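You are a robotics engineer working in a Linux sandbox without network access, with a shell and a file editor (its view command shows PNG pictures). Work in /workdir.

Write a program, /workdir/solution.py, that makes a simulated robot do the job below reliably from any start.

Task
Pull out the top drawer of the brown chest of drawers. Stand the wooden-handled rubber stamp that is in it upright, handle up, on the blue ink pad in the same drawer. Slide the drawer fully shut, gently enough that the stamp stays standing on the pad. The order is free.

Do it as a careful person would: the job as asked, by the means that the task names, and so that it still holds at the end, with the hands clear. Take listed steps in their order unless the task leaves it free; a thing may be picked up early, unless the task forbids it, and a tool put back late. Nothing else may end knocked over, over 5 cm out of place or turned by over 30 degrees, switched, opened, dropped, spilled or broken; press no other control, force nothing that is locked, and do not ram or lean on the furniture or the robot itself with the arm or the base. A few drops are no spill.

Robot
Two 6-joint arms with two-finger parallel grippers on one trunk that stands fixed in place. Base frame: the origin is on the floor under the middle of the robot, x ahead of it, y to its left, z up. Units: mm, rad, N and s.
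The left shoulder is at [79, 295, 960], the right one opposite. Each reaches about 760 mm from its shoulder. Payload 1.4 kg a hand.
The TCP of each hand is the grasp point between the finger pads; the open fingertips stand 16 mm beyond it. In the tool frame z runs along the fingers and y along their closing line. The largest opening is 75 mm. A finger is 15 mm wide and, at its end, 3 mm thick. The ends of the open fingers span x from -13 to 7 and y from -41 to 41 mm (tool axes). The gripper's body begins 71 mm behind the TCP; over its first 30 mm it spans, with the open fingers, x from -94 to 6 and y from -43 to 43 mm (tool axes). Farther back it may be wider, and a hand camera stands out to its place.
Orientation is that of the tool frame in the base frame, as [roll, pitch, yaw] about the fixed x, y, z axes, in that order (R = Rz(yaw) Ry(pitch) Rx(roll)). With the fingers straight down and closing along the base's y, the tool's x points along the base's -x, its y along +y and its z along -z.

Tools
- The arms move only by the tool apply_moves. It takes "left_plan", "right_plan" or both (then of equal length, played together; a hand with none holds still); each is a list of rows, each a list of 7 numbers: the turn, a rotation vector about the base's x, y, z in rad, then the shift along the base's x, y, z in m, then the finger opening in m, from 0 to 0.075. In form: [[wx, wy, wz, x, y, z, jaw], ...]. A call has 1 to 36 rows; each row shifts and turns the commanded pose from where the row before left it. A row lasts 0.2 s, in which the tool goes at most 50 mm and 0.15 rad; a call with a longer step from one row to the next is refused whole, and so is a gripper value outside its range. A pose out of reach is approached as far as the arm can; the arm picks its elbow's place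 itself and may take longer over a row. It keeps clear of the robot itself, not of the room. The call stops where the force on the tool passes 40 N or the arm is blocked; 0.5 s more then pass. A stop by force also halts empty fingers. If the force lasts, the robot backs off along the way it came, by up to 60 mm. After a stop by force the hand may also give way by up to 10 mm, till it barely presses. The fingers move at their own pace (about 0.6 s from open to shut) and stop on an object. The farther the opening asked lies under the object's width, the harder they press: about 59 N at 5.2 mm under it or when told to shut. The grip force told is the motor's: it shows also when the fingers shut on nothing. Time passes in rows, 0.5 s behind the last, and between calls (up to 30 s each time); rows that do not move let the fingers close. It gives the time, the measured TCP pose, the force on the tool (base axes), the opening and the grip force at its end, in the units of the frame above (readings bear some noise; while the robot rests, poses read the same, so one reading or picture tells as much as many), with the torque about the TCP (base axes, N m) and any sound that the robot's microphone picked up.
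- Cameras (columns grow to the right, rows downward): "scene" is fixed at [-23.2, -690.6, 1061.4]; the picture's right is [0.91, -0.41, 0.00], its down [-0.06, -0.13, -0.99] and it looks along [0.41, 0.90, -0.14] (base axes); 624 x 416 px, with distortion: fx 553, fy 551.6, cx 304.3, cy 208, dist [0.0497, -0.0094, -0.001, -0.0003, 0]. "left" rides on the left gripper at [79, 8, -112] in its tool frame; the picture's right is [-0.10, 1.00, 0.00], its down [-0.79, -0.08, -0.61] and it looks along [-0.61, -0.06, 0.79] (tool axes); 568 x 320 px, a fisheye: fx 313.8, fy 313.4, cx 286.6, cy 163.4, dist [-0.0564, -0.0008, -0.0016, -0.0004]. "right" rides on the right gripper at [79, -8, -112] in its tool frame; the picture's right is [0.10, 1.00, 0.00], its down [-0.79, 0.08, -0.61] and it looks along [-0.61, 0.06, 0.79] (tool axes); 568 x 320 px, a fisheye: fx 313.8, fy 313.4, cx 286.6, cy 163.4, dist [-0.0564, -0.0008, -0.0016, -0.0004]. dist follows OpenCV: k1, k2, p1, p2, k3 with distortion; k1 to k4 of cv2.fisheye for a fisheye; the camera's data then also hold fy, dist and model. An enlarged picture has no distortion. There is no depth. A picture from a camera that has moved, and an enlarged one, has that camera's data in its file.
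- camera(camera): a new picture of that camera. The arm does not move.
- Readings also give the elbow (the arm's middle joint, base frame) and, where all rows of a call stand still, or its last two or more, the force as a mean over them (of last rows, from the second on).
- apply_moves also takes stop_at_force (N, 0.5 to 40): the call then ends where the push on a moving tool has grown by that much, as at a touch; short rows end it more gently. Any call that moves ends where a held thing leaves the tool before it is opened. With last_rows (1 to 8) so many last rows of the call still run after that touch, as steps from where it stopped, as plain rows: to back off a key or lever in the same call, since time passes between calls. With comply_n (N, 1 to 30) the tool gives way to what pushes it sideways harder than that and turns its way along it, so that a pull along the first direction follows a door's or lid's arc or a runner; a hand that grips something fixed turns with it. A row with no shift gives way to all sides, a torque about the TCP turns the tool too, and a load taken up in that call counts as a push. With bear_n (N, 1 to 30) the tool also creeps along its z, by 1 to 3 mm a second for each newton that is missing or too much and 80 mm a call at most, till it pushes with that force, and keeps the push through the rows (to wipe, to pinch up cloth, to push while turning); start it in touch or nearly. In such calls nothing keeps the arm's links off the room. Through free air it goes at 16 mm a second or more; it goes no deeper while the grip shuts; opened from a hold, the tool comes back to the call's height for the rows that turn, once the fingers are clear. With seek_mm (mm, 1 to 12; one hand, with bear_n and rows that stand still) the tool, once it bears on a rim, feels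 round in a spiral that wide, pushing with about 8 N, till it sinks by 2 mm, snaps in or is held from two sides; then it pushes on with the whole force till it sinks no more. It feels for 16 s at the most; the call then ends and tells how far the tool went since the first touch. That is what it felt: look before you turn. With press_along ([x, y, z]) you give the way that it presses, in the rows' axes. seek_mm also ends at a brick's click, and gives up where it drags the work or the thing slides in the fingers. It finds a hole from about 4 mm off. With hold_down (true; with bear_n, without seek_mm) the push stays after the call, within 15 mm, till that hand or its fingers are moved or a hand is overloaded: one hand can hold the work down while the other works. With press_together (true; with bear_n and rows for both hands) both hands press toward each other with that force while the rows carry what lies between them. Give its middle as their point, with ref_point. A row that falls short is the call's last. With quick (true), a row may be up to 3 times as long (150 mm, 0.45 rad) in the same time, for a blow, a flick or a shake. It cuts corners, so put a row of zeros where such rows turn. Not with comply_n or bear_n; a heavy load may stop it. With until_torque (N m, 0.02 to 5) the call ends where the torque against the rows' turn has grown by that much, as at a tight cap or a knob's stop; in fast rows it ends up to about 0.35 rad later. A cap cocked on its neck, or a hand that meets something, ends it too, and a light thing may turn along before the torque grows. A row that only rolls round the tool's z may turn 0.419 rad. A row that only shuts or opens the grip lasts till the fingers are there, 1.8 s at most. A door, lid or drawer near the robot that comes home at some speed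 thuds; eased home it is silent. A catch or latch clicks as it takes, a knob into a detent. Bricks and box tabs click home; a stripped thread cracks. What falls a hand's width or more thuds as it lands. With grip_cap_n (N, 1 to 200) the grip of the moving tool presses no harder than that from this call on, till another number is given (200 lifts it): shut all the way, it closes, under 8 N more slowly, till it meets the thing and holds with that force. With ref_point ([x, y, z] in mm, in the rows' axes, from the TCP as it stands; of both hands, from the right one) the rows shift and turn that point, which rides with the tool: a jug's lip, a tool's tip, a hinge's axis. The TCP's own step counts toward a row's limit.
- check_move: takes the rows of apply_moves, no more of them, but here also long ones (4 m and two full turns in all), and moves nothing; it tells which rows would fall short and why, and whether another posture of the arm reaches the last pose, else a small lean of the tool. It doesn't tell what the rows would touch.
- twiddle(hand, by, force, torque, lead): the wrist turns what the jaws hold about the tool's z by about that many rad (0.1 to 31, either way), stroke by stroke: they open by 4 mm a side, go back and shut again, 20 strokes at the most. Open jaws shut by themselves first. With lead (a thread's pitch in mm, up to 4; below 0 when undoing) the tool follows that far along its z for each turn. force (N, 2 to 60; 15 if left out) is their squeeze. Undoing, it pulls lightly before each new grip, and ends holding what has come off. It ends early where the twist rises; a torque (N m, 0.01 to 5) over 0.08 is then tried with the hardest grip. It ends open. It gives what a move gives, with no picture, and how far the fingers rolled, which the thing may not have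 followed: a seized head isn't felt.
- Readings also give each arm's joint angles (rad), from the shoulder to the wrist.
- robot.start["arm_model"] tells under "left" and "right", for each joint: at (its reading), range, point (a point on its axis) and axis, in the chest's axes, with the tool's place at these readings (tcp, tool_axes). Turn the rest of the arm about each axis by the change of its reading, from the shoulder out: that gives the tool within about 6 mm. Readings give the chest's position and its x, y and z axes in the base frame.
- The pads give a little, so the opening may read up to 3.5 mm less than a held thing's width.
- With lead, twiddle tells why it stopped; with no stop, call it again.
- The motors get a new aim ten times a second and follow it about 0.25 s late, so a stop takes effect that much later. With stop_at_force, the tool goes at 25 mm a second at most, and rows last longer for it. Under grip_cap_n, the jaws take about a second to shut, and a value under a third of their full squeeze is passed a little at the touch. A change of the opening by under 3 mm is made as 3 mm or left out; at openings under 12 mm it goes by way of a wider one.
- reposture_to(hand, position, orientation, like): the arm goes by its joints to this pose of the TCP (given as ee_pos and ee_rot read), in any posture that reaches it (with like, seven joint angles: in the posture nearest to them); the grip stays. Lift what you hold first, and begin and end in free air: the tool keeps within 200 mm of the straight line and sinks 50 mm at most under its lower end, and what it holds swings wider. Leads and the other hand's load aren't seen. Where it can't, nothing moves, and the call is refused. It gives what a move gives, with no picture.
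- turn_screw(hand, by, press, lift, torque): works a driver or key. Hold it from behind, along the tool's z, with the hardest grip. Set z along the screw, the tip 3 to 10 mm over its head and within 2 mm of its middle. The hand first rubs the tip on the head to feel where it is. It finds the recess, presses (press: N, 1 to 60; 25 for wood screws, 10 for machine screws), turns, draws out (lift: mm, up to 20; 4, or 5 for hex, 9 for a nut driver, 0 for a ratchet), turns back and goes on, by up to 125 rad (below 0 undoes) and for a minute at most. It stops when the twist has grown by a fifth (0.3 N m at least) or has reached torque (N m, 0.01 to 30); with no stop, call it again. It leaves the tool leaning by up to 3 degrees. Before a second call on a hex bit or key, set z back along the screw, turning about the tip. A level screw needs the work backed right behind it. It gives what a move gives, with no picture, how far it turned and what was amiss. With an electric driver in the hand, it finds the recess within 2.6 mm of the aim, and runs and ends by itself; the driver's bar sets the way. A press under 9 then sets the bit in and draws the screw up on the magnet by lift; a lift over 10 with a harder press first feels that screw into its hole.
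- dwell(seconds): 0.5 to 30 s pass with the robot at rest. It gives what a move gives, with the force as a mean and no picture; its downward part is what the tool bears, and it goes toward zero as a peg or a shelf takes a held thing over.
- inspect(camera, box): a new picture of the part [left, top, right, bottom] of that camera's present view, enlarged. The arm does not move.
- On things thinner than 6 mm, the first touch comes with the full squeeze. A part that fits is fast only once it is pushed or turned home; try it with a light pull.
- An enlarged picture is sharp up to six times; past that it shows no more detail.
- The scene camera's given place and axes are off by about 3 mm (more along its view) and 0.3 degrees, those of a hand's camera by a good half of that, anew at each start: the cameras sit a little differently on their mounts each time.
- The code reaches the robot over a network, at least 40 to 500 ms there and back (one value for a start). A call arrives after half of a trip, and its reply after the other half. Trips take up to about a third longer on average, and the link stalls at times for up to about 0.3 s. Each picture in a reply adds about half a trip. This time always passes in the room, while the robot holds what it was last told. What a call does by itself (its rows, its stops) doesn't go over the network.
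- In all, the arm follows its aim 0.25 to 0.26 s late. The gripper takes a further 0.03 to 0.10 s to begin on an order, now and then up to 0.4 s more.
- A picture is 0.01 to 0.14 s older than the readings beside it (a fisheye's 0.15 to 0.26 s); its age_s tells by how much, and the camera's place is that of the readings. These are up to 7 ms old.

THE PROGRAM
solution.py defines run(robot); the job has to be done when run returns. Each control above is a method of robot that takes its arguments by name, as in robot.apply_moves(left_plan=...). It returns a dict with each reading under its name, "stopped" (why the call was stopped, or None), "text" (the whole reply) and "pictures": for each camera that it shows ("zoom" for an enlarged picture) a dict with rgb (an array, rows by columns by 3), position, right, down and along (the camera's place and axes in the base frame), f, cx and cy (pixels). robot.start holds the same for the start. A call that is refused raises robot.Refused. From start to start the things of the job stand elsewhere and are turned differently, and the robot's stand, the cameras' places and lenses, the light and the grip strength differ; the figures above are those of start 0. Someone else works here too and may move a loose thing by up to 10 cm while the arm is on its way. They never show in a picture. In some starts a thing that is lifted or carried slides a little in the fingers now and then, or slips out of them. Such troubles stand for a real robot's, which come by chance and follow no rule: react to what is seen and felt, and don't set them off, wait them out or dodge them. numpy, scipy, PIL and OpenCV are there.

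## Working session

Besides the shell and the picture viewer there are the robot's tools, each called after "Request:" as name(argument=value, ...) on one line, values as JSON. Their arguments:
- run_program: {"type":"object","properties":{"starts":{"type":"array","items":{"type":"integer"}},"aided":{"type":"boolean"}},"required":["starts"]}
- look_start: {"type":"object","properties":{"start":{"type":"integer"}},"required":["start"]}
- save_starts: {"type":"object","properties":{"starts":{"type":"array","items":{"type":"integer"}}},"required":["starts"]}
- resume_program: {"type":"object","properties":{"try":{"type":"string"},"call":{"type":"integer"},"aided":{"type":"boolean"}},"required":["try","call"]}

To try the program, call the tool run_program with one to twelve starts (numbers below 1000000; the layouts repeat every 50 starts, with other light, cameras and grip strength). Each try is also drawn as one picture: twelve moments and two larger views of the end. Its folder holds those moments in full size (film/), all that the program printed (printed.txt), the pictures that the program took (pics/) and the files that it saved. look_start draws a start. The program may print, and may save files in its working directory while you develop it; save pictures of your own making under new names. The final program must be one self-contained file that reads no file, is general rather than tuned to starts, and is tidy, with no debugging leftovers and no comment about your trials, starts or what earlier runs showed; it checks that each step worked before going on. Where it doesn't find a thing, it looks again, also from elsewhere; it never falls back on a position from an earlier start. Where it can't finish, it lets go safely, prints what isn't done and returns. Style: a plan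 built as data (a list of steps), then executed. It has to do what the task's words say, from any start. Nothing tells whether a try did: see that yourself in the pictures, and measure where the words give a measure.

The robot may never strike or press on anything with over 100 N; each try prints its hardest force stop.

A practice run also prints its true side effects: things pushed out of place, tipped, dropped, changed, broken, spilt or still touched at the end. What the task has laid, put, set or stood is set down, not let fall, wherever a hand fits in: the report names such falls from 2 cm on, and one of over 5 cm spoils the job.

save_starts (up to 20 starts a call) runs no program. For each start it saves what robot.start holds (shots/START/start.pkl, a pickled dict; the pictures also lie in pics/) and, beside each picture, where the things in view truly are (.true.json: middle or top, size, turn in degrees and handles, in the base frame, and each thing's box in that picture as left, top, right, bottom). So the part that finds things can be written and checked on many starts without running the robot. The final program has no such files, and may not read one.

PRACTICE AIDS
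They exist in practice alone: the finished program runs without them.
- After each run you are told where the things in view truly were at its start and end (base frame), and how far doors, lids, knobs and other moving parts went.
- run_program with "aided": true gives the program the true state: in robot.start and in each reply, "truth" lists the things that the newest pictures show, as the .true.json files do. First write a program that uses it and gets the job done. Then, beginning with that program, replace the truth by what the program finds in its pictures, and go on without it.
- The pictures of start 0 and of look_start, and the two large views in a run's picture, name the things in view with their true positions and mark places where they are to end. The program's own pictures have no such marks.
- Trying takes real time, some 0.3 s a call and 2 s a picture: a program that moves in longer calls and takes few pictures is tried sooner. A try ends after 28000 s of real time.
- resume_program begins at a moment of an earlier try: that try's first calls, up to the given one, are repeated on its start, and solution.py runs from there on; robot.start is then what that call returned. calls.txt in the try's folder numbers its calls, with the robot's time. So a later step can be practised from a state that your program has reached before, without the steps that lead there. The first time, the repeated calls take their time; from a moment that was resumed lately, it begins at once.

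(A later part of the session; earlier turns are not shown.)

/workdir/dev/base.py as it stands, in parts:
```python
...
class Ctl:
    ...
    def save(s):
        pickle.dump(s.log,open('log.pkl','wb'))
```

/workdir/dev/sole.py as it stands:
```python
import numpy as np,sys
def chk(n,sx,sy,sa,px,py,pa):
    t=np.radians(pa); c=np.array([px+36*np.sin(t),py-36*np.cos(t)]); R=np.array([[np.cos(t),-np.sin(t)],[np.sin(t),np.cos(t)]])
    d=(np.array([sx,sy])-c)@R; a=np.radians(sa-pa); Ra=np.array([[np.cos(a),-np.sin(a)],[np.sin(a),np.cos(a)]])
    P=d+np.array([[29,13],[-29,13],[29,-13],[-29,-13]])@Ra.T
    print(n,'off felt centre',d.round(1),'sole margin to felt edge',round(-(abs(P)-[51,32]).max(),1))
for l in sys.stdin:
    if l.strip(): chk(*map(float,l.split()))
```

Request:
run_program(starts=[839114,62924,796498,816197,570090,885446,128862,310306,393654,291483])

```text
start 839114: the program ran to its end; ended at 300 s after 117 calls; force stops 0; side effects: none; picture: runs/046_start839114/film.png
truly, at the start (base frame, mm): top chest drawer middle [705.0, 0.0, 810.0], slid to 0.0 (shut 0.0, open 343.0); heel strap middle [600.0, 280.0, 1015.0], turned to 0.0 degrees (shut 0.0, open 150.0); heel strap middle [600.0, 190.0, 1015.0], turned to 0.0 degrees (shut 0.0, open 150.0); right finished sandal middle [651.0, 279.0, 991.0], turned 0.0 degrees; left finished sandal middle [651.0, 191.0, 991.0], turned 0.0 degrees; index card middle [670.0, -80.0, 951.0], turned -90.0 degrees; marker pen middle [630.0, -270.0, 959.0], turned -80.0 degrees
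truly, at the end (base frame, mm): top chest drawer middle [705.0, 0.0, 810.0], slid to -0.0 (shut 0.0, open 343.0); size stamp middle [752.0, 95.0, 822.0], turned -25.0 degrees; ink pad middle [739.0, 62.0, 777.0], turned 154.0 degrees; heel strap middle [600.0, 280.0, 1015.0], turned to 0.0 degrees (shut 0.0, open 150.0); heel strap middle [600.0, 190.0, 1015.0], turned to 0.0 degrees (shut 0.0, open 150.0); marker pen middle [630.0, -270.0, 959.0], turned -80.0 degrees; right finished sandal middle [651.0, 279.0, 991.0], turned 0.0 degrees
truly, parts that move: top chest drawer slides from 0 (shut) to 343 (open) mm: 0 at the start, 0 to 343 on the way, -0 at the end; heel strap turns from 0 (shut) to 150 (open) degrees: 0 at the start, 0 to 0 on the way, 0 at the end; heel strap turns from 0 (shut) to 150 (open) degrees: 0 at the start, 0 to 0 on the way, 0 at the end; second chest drawer slides from 0 (shut) to 343 (open) mm: 0 at the start, 0 to 0 on the way, 0 at the end; kitchen scale tare button slides from 0 (shut) to 2 (open) mm: -0 at the start, -0 to -0 on the way, -0 at the end
The stamp stands on the ink pad and the drawer is shut.

start 62924: the program ran to its end; ended at 275 s after 99 calls; force stops 0; side effects: none; picture: runs/046_start62924/film.png
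truly, at the start (base frame, mm): top chest drawer middle [705.0, -100.0, 810.0], slid to 0.0 (shut 0.0, open 343.0); heel strap middle [600.0, 90.0, 1015.0], turned to 0.0 degrees (shut 0.0, open 150.0); index card middle [670.0, -180.0, 951.0], turned -90.0 degrees; heel strap middle [600.0, 180.0, 1015.0], turned to 0.0 degrees (shut 0.0, open 150.0); left finished sandal middle [651.0, 91.0, 991.0], turned 0.0 degrees; marker pen middle [630.0, -370.0, 959.0], turned -80.0 degrees; right finished sandal middle [651.0, 179.0, 991.0], turned 0.0 degrees
truly, at the end (base frame, mm): top chest drawer middle [705.0, -100.0, 810.0], slid to -0.0 (shut 0.0, open 343.0); size stamp middle [804.0, -66.0, 822.0], turned -22.0 degrees; ink pad middle [812.0, -32.0, 777.0], turned -11.0 degrees; heel strap middle [600.0, 180.0, 1015.0], turned to 0.0 degrees (shut 0.0, open 150.0); marker pen middle [630.0, -370.0, 959.0], turned -80.0 degrees; heel strap middle [600.0, 90.0, 1015.0], turned to 0.0 degrees (shut 0.0, open 150.0)
truly, parts that move: top chest drawer slides from 0 (shut) to 343 (open) mm: 0 at the start, 0 to 343 on the way, -0 at the end; heel strap turns from 0 (shut) to 150 (open) degrees: 0 at the start, 0 to 0 on the way, 0 at the end; heel strap turns from 0 (shut) to 150 (open) degrees: 0 at the start, 0 to 0 on the way, 0 at the end; second chest drawer slides from 0 (shut) to 343 (open) mm: 0 at the start, 0 to 0 on the way, 0 at the end; kitchen scale tare button slides from 0 (shut) to 2 (open) mm: -0 at the start, -0 to -0 on the way, -0 at the end
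The stamp stands on the ink pad and the drawer is shut.

start 796498: the program ran to its end; ended at 265 s after 104 calls; force stops 0; side effects: none; picture: runs/046_start796498/film.png
truly, at the start (base frame, mm): top chest drawer middle [755.0, -50.0, 810.0], slid to 0.0 (shut 0.0, open 343.0); heel strap middle [650.0, 230.0, 1015.0], turned to 0.0 degrees (shut 0.0, open 150.0); heel strap middle [650.0, 140.0, 1015.0], turned to 0.0 degrees (shut 0.0, open 150.0); right finished sandal middle [701.0, 229.0, 991.0], turned 0.0 degrees; left finished sandal middle [701.0, 141.0, 991.0], turned 0.0 degrees
truly, at the end (base frame, mm): top chest drawer middle [755.0, -50.0, 810.0], slid to -0.0 (shut 0.0, open 343.0); size stamp middle [839.0, 155.0, 822.0], turned -144.0 degrees; ink pad middle [817.0, 180.0, 777.0], turned 35.0 degrees; heel strap middle [650.0, 230.0, 1015.0], turned to 0.0 degrees (shut 0.0, open 150.0)
truly, parts that move: top chest drawer slides from 0 (shut) to 343 (open) mm: 0 at the start, 0 to 343 on the way, -0 at the end; heel strap turns from 0 (shut) to 150 (open) degrees: 0 at the start, 0 to 0 on the way, 0 at the end; heel strap turns from 0 (shut) to 150 (open) degrees: 0 at the start, 0 to 0 on the way, 0 at the end; heel strap turns from 0 (shut) to 150 (open) degrees: 0 at the start, 0 to 0 on the way, 0 at the end; second chest drawer slides from 0 (shut) to 343 (open) mm: 0 at the start, 0 to 0 on the way, 0 at the end
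The stamp stands on the ink pad and the drawer is shut.

start 816197: the program ran to its end; ended at 333 s after 121 calls; force stops 0; side effects: none; picture: runs/046_start816197/film.png
truly, at the start (base frame, mm): top chest drawer middle [705.0, 0.0, 810.0], slid to 0.0 (shut 0.0, open 343.0); heel strap middle [600.0, 190.0, 1015.0], turned to 0.0 degrees (shut 0.0, open 150.0); heel strap middle [600.0, 280.0, 1015.0], turned to 0.0 degrees (shut 0.0, open 150.0); left finished sandal middle [651.0, 191.0, 991.0], turned 0.0 degrees; right finished sandal middle [651.0, 279.0, 991.0], turned 0.0 degrees; index card middle [670.0, -80.0, 951.0], turned -90.0 degrees; marker pen middle [630.0, -270.0, 959.0], turned -80.0 degrees
truly, at the end (base frame, mm): top chest drawer middle [705.0, 0.0, 810.0], slid to -0.0 (shut 0.0, open 343.0); size stamp middle [816.0, 195.0, 822.0], turned 173.0 degrees; ink pad middle [813.0, 161.0, 777.0], turned 174.0 degrees; heel strap middle [600.0, 280.0, 1015.0], turned to 0.0 degrees (shut 0.0, open 150.0); heel strap middle [600.0, 190.0, 1015.0], turned to 0.0 degrees (shut 0.0, open 150.0); marker pen middle [630.0, -270.0, 959.0], turned -80.0 degrees; right finished sandal middle [651.0, 279.0, 991.0], turned 0.0 degrees
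truly, parts that move: top chest drawer slides from 0 (shut) to 343 (open) mm: 0 at the start, 0 to 343 on the way, -0 at the end; heel strap turns from 0 (shut) to 150 (open) degrees: 0 at the start, 0 to 0 on the way, 0 at the end; heel strap turns from 0 (shut) to 150 (open) degrees: 0 at the start, 0 to 0 on the way, 0 at the end; second chest drawer slides from 0 (shut) to 343 (open) mm: 0 at the start, 0 to 0 on the way, 0 at the end; kitchen scale tare button slides from 0 (shut) to 2 (open) mm: -0 at the start, -0 to -0 on the way, -0 at the end; heel strap turns from 0 (shut) to 150 (open) degrees: 0 at the start, 0 to 0 on the way, 0 at the end
The stamp stands on the ink pad and the drawer is shut.

start 570090: the program ran to its end; ended at 321 s after 127 calls; force stops 0; side effects: none; picture: runs/046_start570090/film.png
truly, at the start (base frame, mm): top chest drawer middle [705.0, 0.0, 810.0], slid to 0.0 (shut 0.0, open 343.0); heel strap middle [600.0, 280.0, 1015.0], turned to 0.0 degrees (shut 0.0, open 150.0); heel strap middle [600.0, 190.0, 1015.0], turned to 0.0 degrees (shut 0.0, open 150.0); right finished sandal middle [651.0, 279.0, 991.0], turned 0.0 degrees; left finished sandal middle [651.0, 191.0, 991.0], turned 0.0 degrees; index card middle [670.0, -80.0, 951.0], turned -90.0 degrees; marker pen middle [630.0, -270.0, 959.0], turned -80.0 degrees
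truly, at the end (base frame, mm): top chest drawer middle [705.0, 0.0, 810.0], slid to -0.0 (shut 0.0, open 343.0); size stamp middle [806.0, 96.0, 822.0], turned 65.0 degrees; ink pad middle [771.0, 104.0, 777.0], turned 69.0 degrees; heel strap middle [600.0, 280.0, 1015.0], turned to 0.0 degrees (shut 0.0, open 150.0); heel strap middle [600.0, 190.0, 1015.0], turned to 0.0 degrees (shut 0.0, open 150.0); marker pen middle [630.0, -270.0, 959.0], turned -80.0 degrees; right finished sandal middle [651.0, 279.0, 991.0], turned 0.0 degrees
truly, parts that move: top chest drawer slides from 0 (shut) to 343 (open) mm: 0 at the start, 0 to 343 on the way, -0 at the end; heel strap turns from 0 (shut) to 150 (open) degrees: 0 at the start, 0 to 0 on the way, 0 at the end; heel strap turns from 0 (shut) to 150 (open) degrees: 0 at the start, 0 to 0 on the way, 0 at the end; second chest drawer slides from 0 (shut) to 343 (open) mm: 0 at the start, 0 to 0 on the way, 0 at the end; heel strap turns from 0 (shut) to 150 (open) degrees: 0 at the start, 0 to 0 on the way, 0 at the end
The stamp stands on the ink pad and the drawer is shut.

start 885446: the program ran to its end; ended at 321 s after 123 calls; force stops 0; side effects: none; picture: runs/046_start885446/film.png
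truly, at the start (base frame, mm): top chest drawer middle [755.0, -100.0, 810.0], slid to 0.0 (shut 0.0, open 343.0); heel strap middle [650.0, 180.0, 1015.0], turned to 0.0 degrees (shut 0.0, open 150.0); heel strap middle [650.0, 90.0, 1015.0], turned to 0.0 degrees (shut 0.0, open 150.0); right finished sandal middle [701.0, 179.0, 991.0], turned 0.0 degrees; left finished sandal middle [701.0, 91.0, 991.0], turned 0.0 degrees
truly, at the end (base frame, mm): top chest drawer middle [755.0, -100.0, 810.0], slid to -0.0 (shut 0.0, open 343.0); size stamp middle [832.0, 148.0, 822.0], turned -54.0 degrees; ink pad middle [803.0, 130.0, 777.0], turned 124.0 degrees; heel strap middle [650.0, 180.0, 1015.0], turned to 0.0 degrees (shut 0.0, open 150.0)
truly, parts that move: top chest drawer slides from 0 (shut) to 343 (open) mm: 0 at the start, 0 to 343 on the way, -0 at the end; heel strap turns from 0 (shut) to 150 (open) degrees: 0 at the start, 0 to 0 on the way, 0 at the end; heel strap turns from 0 (shut) to 150 (open) degrees: 0 at the start, 0 to 0 on the way, 0 at the end; heel strap turns from 0 (shut) to 150 (open) degrees: 0 at the start, 0 to 0 on the way, 0 at the end; second chest drawer slides from 0 (shut) to 343 (open) mm: 0 at the start, 0 to 0 on the way, 0 at the end; kitchen scale tare button slides from 0 (shut) to 2 (open) mm: -0 at the start, -0 to -0 on the way, -0 at the end
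Could not pick up the stamp: the left arm was stopped (stopped in row 8 (left hand): the held thing left the tool; the commanded pose is now the measured one).
The stamp stands on the ink pad and the drawer is shut.

start 128862: the program ran to its end; ended at 284 s after 100 calls; force stops 0; side effects: none; picture: runs/046_start128862/film.png
truly, at the start (base frame, mm): top chest drawer middle [805.0, 0.0, 810.0], slid to 0.0 (shut 0.0, open 343.0); heel strap middle [700.0, 280.0, 1015.0], turned to 0.0 degrees (shut 0.0, open 150.0); heel strap middle [700.0, 190.0, 1015.0], turned to 0.0 degrees (shut 0.0, open 150.0); right finished sandal middle [751.0, 279.0, 991.0], turned 0.0 degrees
truly, at the end (base frame, mm): top chest drawer middle [805.0, 0.0, 810.0], slid to -0.0 (shut 0.0, open 343.0); size stamp middle [787.0, 169.0, 822.0], turned -178.0 degrees; ink pad middle [784.0, 209.0, 777.0], turned 1.0 degrees
truly, parts that move: top chest drawer slides from 0 (shut) to 343 (open) mm: 0 at the start, 0 to 343 on the way, -0 at the end; heel strap turns from 0 (shut) to 150 (open) degrees: 0 at the start, 0 to 0 on the way, 0 at the end; heel strap turns from 0 (shut) to 150 (open) degrees: 0 at the start, 0 to 0 on the way, 0 at the end; second chest drawer slides from 0 (shut) to 343 (open) mm: 0 at the start, 0 to 0 on the way, 0 at the end; heel strap turns from 0 (shut) to 150 (open) degrees: 0 at the start, 0 to 0 on the way, 0 at the end
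The stamp stands on the ink pad and the drawer is shut.

start 310306: the program ran to its end; ended at 274 s after 103 calls; force stops 0; side effects: none; picture: runs/046_start310306/film.png
truly, at the start (base frame, mm): top chest drawer middle [755.0, -100.0, 810.0], slid to 0.0 (shut 0.0, open 343.0); heel strap middle [650.0, 180.0, 1015.0], turned to 0.0 degrees (shut 0.0, open 150.0); heel strap middle [650.0, 90.0, 1015.0], turned to 0.0 degrees (shut 0.0, open 150.0); right finished sandal middle [701.0, 179.0, 991.0], turned 0.0 degrees; left finished sandal middle [701.0, 91.0, 991.0], turned 0.0 degrees; index card middle [720.0, -180.0, 951.0], turned -90.0 degrees; marker pen middle [680.0, -370.0, 959.0], turned -80.0 degrees
truly, at the end (base frame, mm): top chest drawer middle [755.0, -100.0, 810.0], slid to -0.0 (shut 0.0, open 343.0); size stamp middle [721.0, 33.0, 822.0], turned 3.0 degrees; ink pad middle [716.0, 68.0, 777.0], turned 13.0 degrees; heel strap middle [650.0, 180.0, 1015.0], turned to 0.0 degrees (shut 0.0, open 150.0)
truly, parts that move: top chest drawer slides from 0 (shut) to 343 (open) mm: 0 at the start, 0 to 343 on the way, -0 at the end; heel strap turns from 0 (shut) to 150 (open) degrees: 0 at the start, 0 to 0 on the way, 0 at the end; heel strap turns from 0 (shut) to 150 (open) degrees: 0 at the start, 0 to 0 on the way, 0 at the end; heel strap turns from 0 (shut) to 150 (open) degrees: 0 at the start, 0 to 0 on the way, 0 at the end; second chest drawer slides from 0 (shut) to 343 (open) mm: 0 at the start, 0 to 0 on the way, 0 at the end; kitchen scale tare button slides from 0 (shut) to 2 (open) mm: -0 at the start, -0 to -0 on the way, -0 at the end
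The stamp stands on the ink pad and the drawer is shut.

start 393654: the program ran to its end; ended at 200 s after 81 calls; force stops 0; side effects: none; picture: runs/046_start393654/film.png
truly, at the start (base frame, mm): top chest drawer middle [710.0, -710.0, 810.0], slid to 0.0 (shut 0.0, open 343.0)
truly, at the end (base frame, mm): top chest drawer middle [710.0, -710.0, 810.0], slid to -0.0 (shut 0.0, open 343.0)
truly, parts that move: top chest drawer slides from 0 (shut) to 343 (open) mm: 0 at the start, 0 to 343 on the way, -0 at the end; heel strap turns from 0 (shut) to 150 (open) degrees: 0 at the start, 0 to 0 on the way, 0 at the end; heel strap turns from 0 (shut) to 150 (open) degrees: 0 at the start, 0 to 0 on the way, 0 at the end; second chest drawer slides from 0 (shut) to 343 (open) mm: 0 at the start, 0 to 0 on the way, 0 at the end; heel strap turns from 0 (shut) to 150 (open) degrees: 0 at the start, 0 to 0 on the way, 0 at the end
The stamp stands on the ink pad and the drawer is shut.

start 291483: the program ran to its end; ended at 299 s after 120 calls; force stops 0; side effects: none; picture: runs/046_start291483/film.png
truly, at the start (base frame, mm): top chest drawer middle [710.0, -215.0, 810.0], slid to 0.0 (shut 0.0, open 343.0); marker pen middle [467.0, -354.0, 959.0], turned -125.0 degrees; index card middle [629.0, -247.0, 951.0], turned -135.0 degrees; kitchen scale tare button middle [494.0, -473.0, 969.0], slid to -0.0 (shut 0.0, open 2.0); heel strap middle [770.0, -7.0, 1015.0], turned to 0.0 degrees (shut 0.0, open 150.0)
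truly, at the end (base frame, mm): top chest drawer middle [710.0, -215.0, 810.0], slid to -0.0 (shut 0.0, open 343.0); size stamp middle [809.0, -257.0, 822.0], turned 95.0 degrees; ink pad middle [856.0, -262.0, 777.0], turned -77.0 degrees; marker pen middle [467.0, -354.0, 959.0], turned -125.0 degrees; kitchen scale tare button middle [494.0, -473.0, 969.0], slid to -0.0 (shut 0.0, open 2.0); bundle of vamps middle [223.0, -676.0, 964.0], turned -45.0 degrees; index card middle [629.0, -247.0, 951.0], turned -135.0 degrees; tape measure middle [539.0, -398.0, 803.0], turned -115.0 degrees; kitchen scale middle [594.0, -495.0, 959.0], turned -135.0 degrees
truly, parts that move: top chest drawer slides from 0 (shut) to 343 (open) mm: 0 at the start, 0 to 220.1 on the way, -0 at the end; kitchen scale tare button slides from 0 (shut) to 2 (open) mm: -0 at the start, -0 to -0 on the way, -0 at the end; heel strap turns from 0 (shut) to 150 (open) degrees: 0 at the start, 0 to 0 on the way, 0 at the end; heel strap turns from 0 (shut) to 150 (open) degrees: 0 at the start, 0 to 0 on the way, 0 at the end; heel strap turns from 0 (shut) to 150 (open) degrees: 0 at the start, 0 to 0 on the way, 0 at the end; second chest drawer slides from 0 (shut) to 343 (open) mm: 0 at the start, 0 to 0 on the way, 0 at the end
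The stamp stands on the ink pad and the drawer is shut.
```

```bash
cd /workdir/dev && printf "839114 752 95 -25 739 62 154\n62924 804 -66 -22 812 -32 -11\n796498 839 155 -144 817 180 35\n816197 816 195 173 813 161 174\n570090 806 96 65 771 104 69\n885446 832 148 -54 803 130 124\n128862 787 169 -178 784 209 1\n310306 721 33 3 716 68 13\n291483 809 -257 95 856 -262 -77\n" | python sole.py; ls ../runs/046_start393654/pics | grep png | tail -2; ls ../runs/046_start885446/pics | grep png | tr '\n' ' '
```

```text
839114.0 off felt centre [2.8 0.6] sole margin to felt edge 17.9
62924.0 off felt centre [-1.4  1.1] sole margin to felt edge 12.6
796498.0 off felt centre [3.7 2.9] sole margin to felt edge 15.6
816197.0 off felt centre [0.6 1.9] sole margin to felt edge 16.6
570090.0 off felt centre [5.1 0.5] sole margin to felt edge 16.1
885446.0 off felt centre [-1.3  1.9] sole margin to felt edge 16.1
128862.0 off felt centre [ 2.3 -4. ] sole margin to felt edge 14.4
310306.0 off felt centre [-3.   0.8] sole margin to felt edge 13.4
291483.0 off felt centre [-15.4  -8.7] sole margin to felt edge 5.0
064_right.png
080_right.png
000_left.png 000_right.png 000_scene.png 004_scene.png 005_left.png 006_right.png 009_right.png 052_right.png 055_right.png 059_left.png 061_left.png 064_left.png 067_left.png 079_left.png 083_right.png 087_left.png 091_right.png 095_left.png 099_left.png 103_left.png 105_left.png 121_left.png 
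```

View /workdir/runs/046_start393654/film.png

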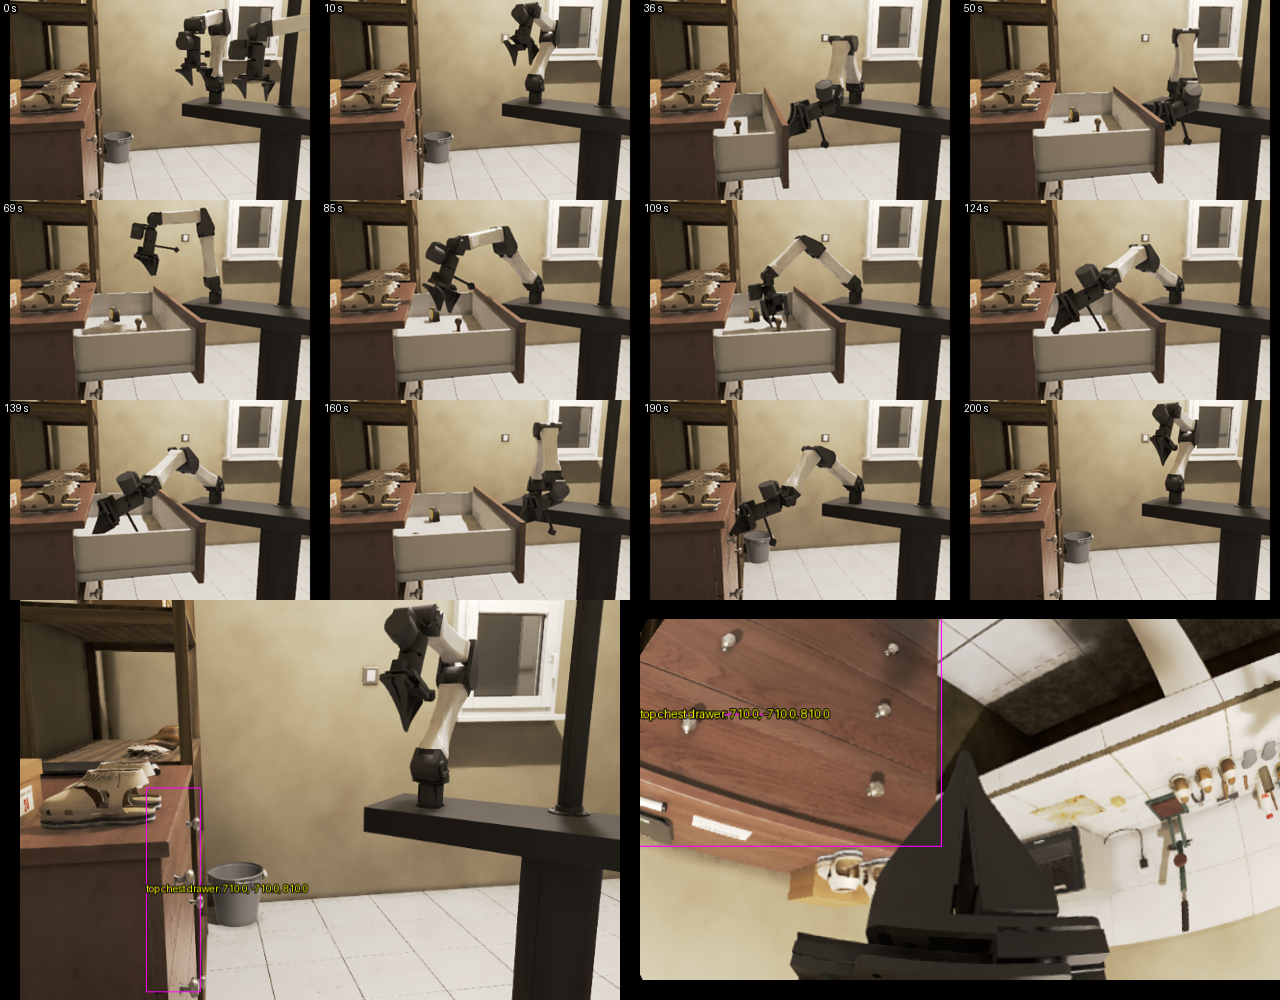

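View /workdir/runs/046_start885446/film.png

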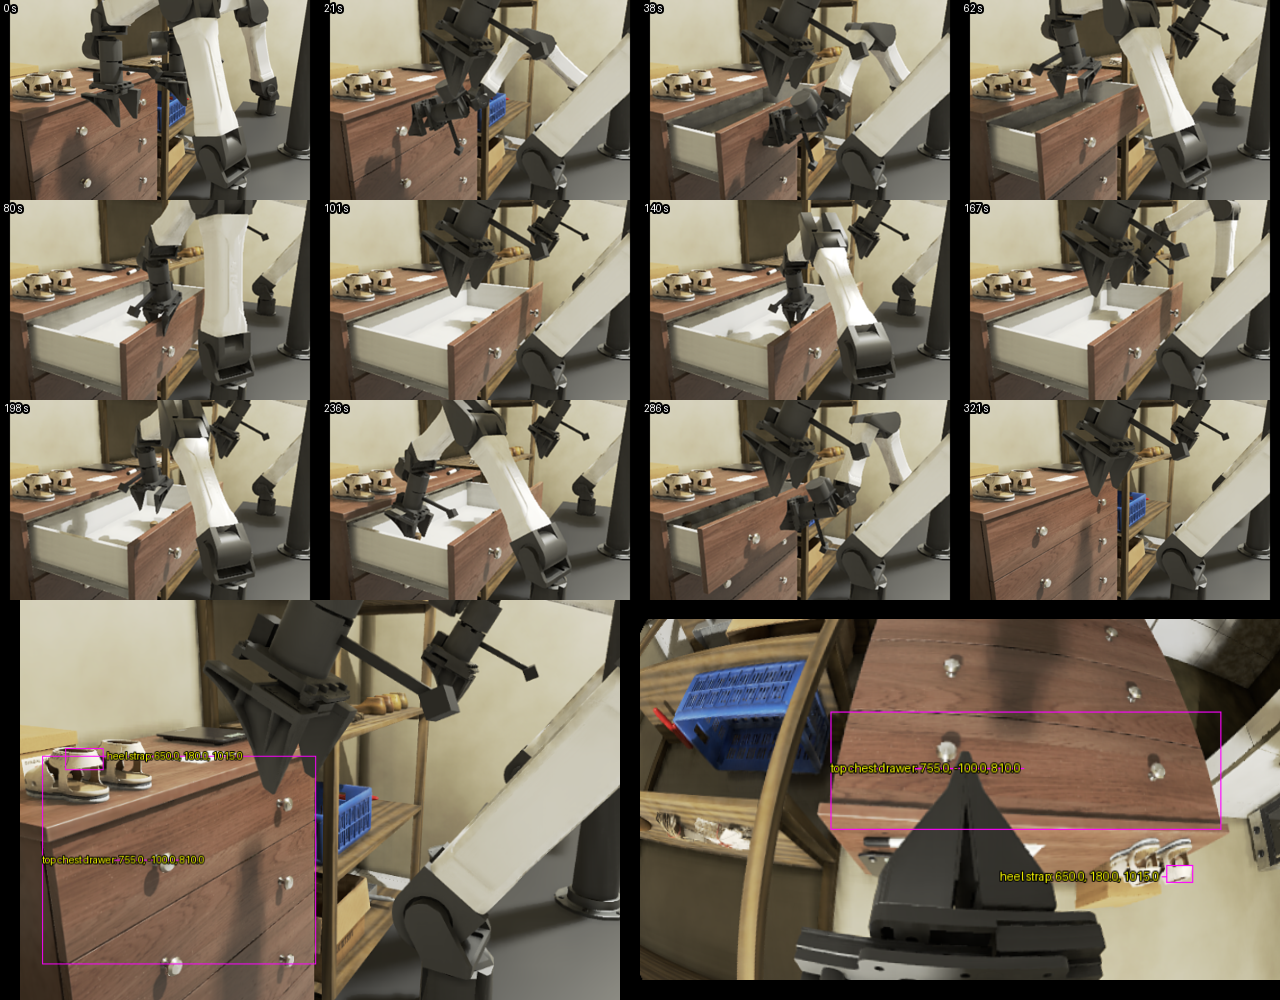

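```bash
cd /workdir/dev && python - <<'E'
from PIL import Image
a=[Image.open(f) for f in ('/workdir/runs/046_start393654/pics/080_right.png','/workdir/runs/046_start885446/pics/091_right.png')]
im=Image.new('RGB',(1136,320)); [im.paste(x,(568*i,0)) for i,x in enumerate(a)]; im.save('/workdir/dev/v.png')
E
cmp ../solution.py keep/solution_044.py && echo "solution.py is the tested build"; grep -c -i -E "truth|pickle|open\(" ../solution.py; tail -34 ../solution.py
```

```text
solution.py is the tested build
0
    tries: int
    back: int = 0


PLAN = [
    Step("find the chest of drawers", Job.locate_chest, tries=2),
    Step("pull out the top drawer", Job.open_drawer, tries=6),
    Step("find the stamp and the ink pad", Job.survey, tries=3),
    Step("pick up the stamp", Job.take_stamp, tries=6, back=1),
    Step("stand the stamp on the pad", Job.put_stamp, tries=5, back=2),
    Step("see that the stamp stands on the pad", Job.check_stamp, tries=7, back=3),
    Step("get its sole within the felt", Job.centre_stamp, tries=4, back=1),
    Step("slide the drawer shut", Job.shut_drawer, tries=4),
    Step("take the hands clear", Job.withdraw, tries=2),
]


def run(robot):
    job, failures, index = Job(robot), Counter(), 0
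    while index < len(PLAN):
        step = PLAN[index]
        try:
            step.action(job)
            index += 1
        except (Trouble, ValueError, IndexError, cv2.error) as trouble:
            print(f"Could not {step.what}: {trouble}.")
            job.let_go()
            job.setbacks += 1
            failures[step] += 1
            index -= step.back
            if failures[step] == step.tries:
                print("Not done:", "; ".join(step.what for step in PLAN[index:]))
                return
    print("The stamp stands on the ink pad and the drawer is shut.")
```

View /workdir/dev/v.png

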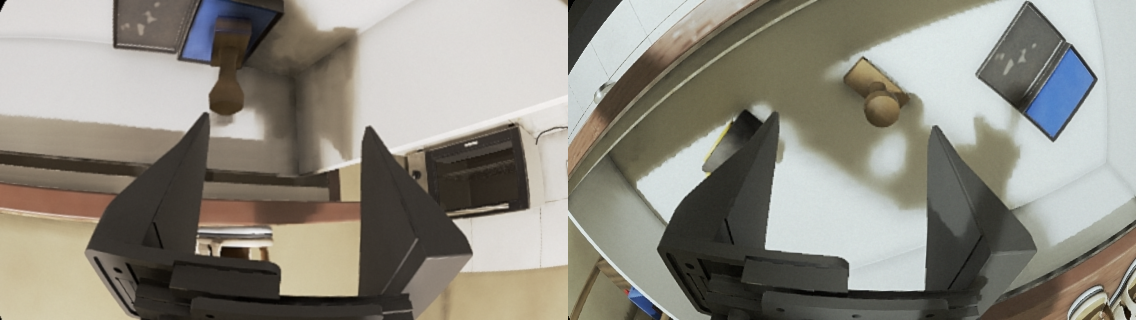

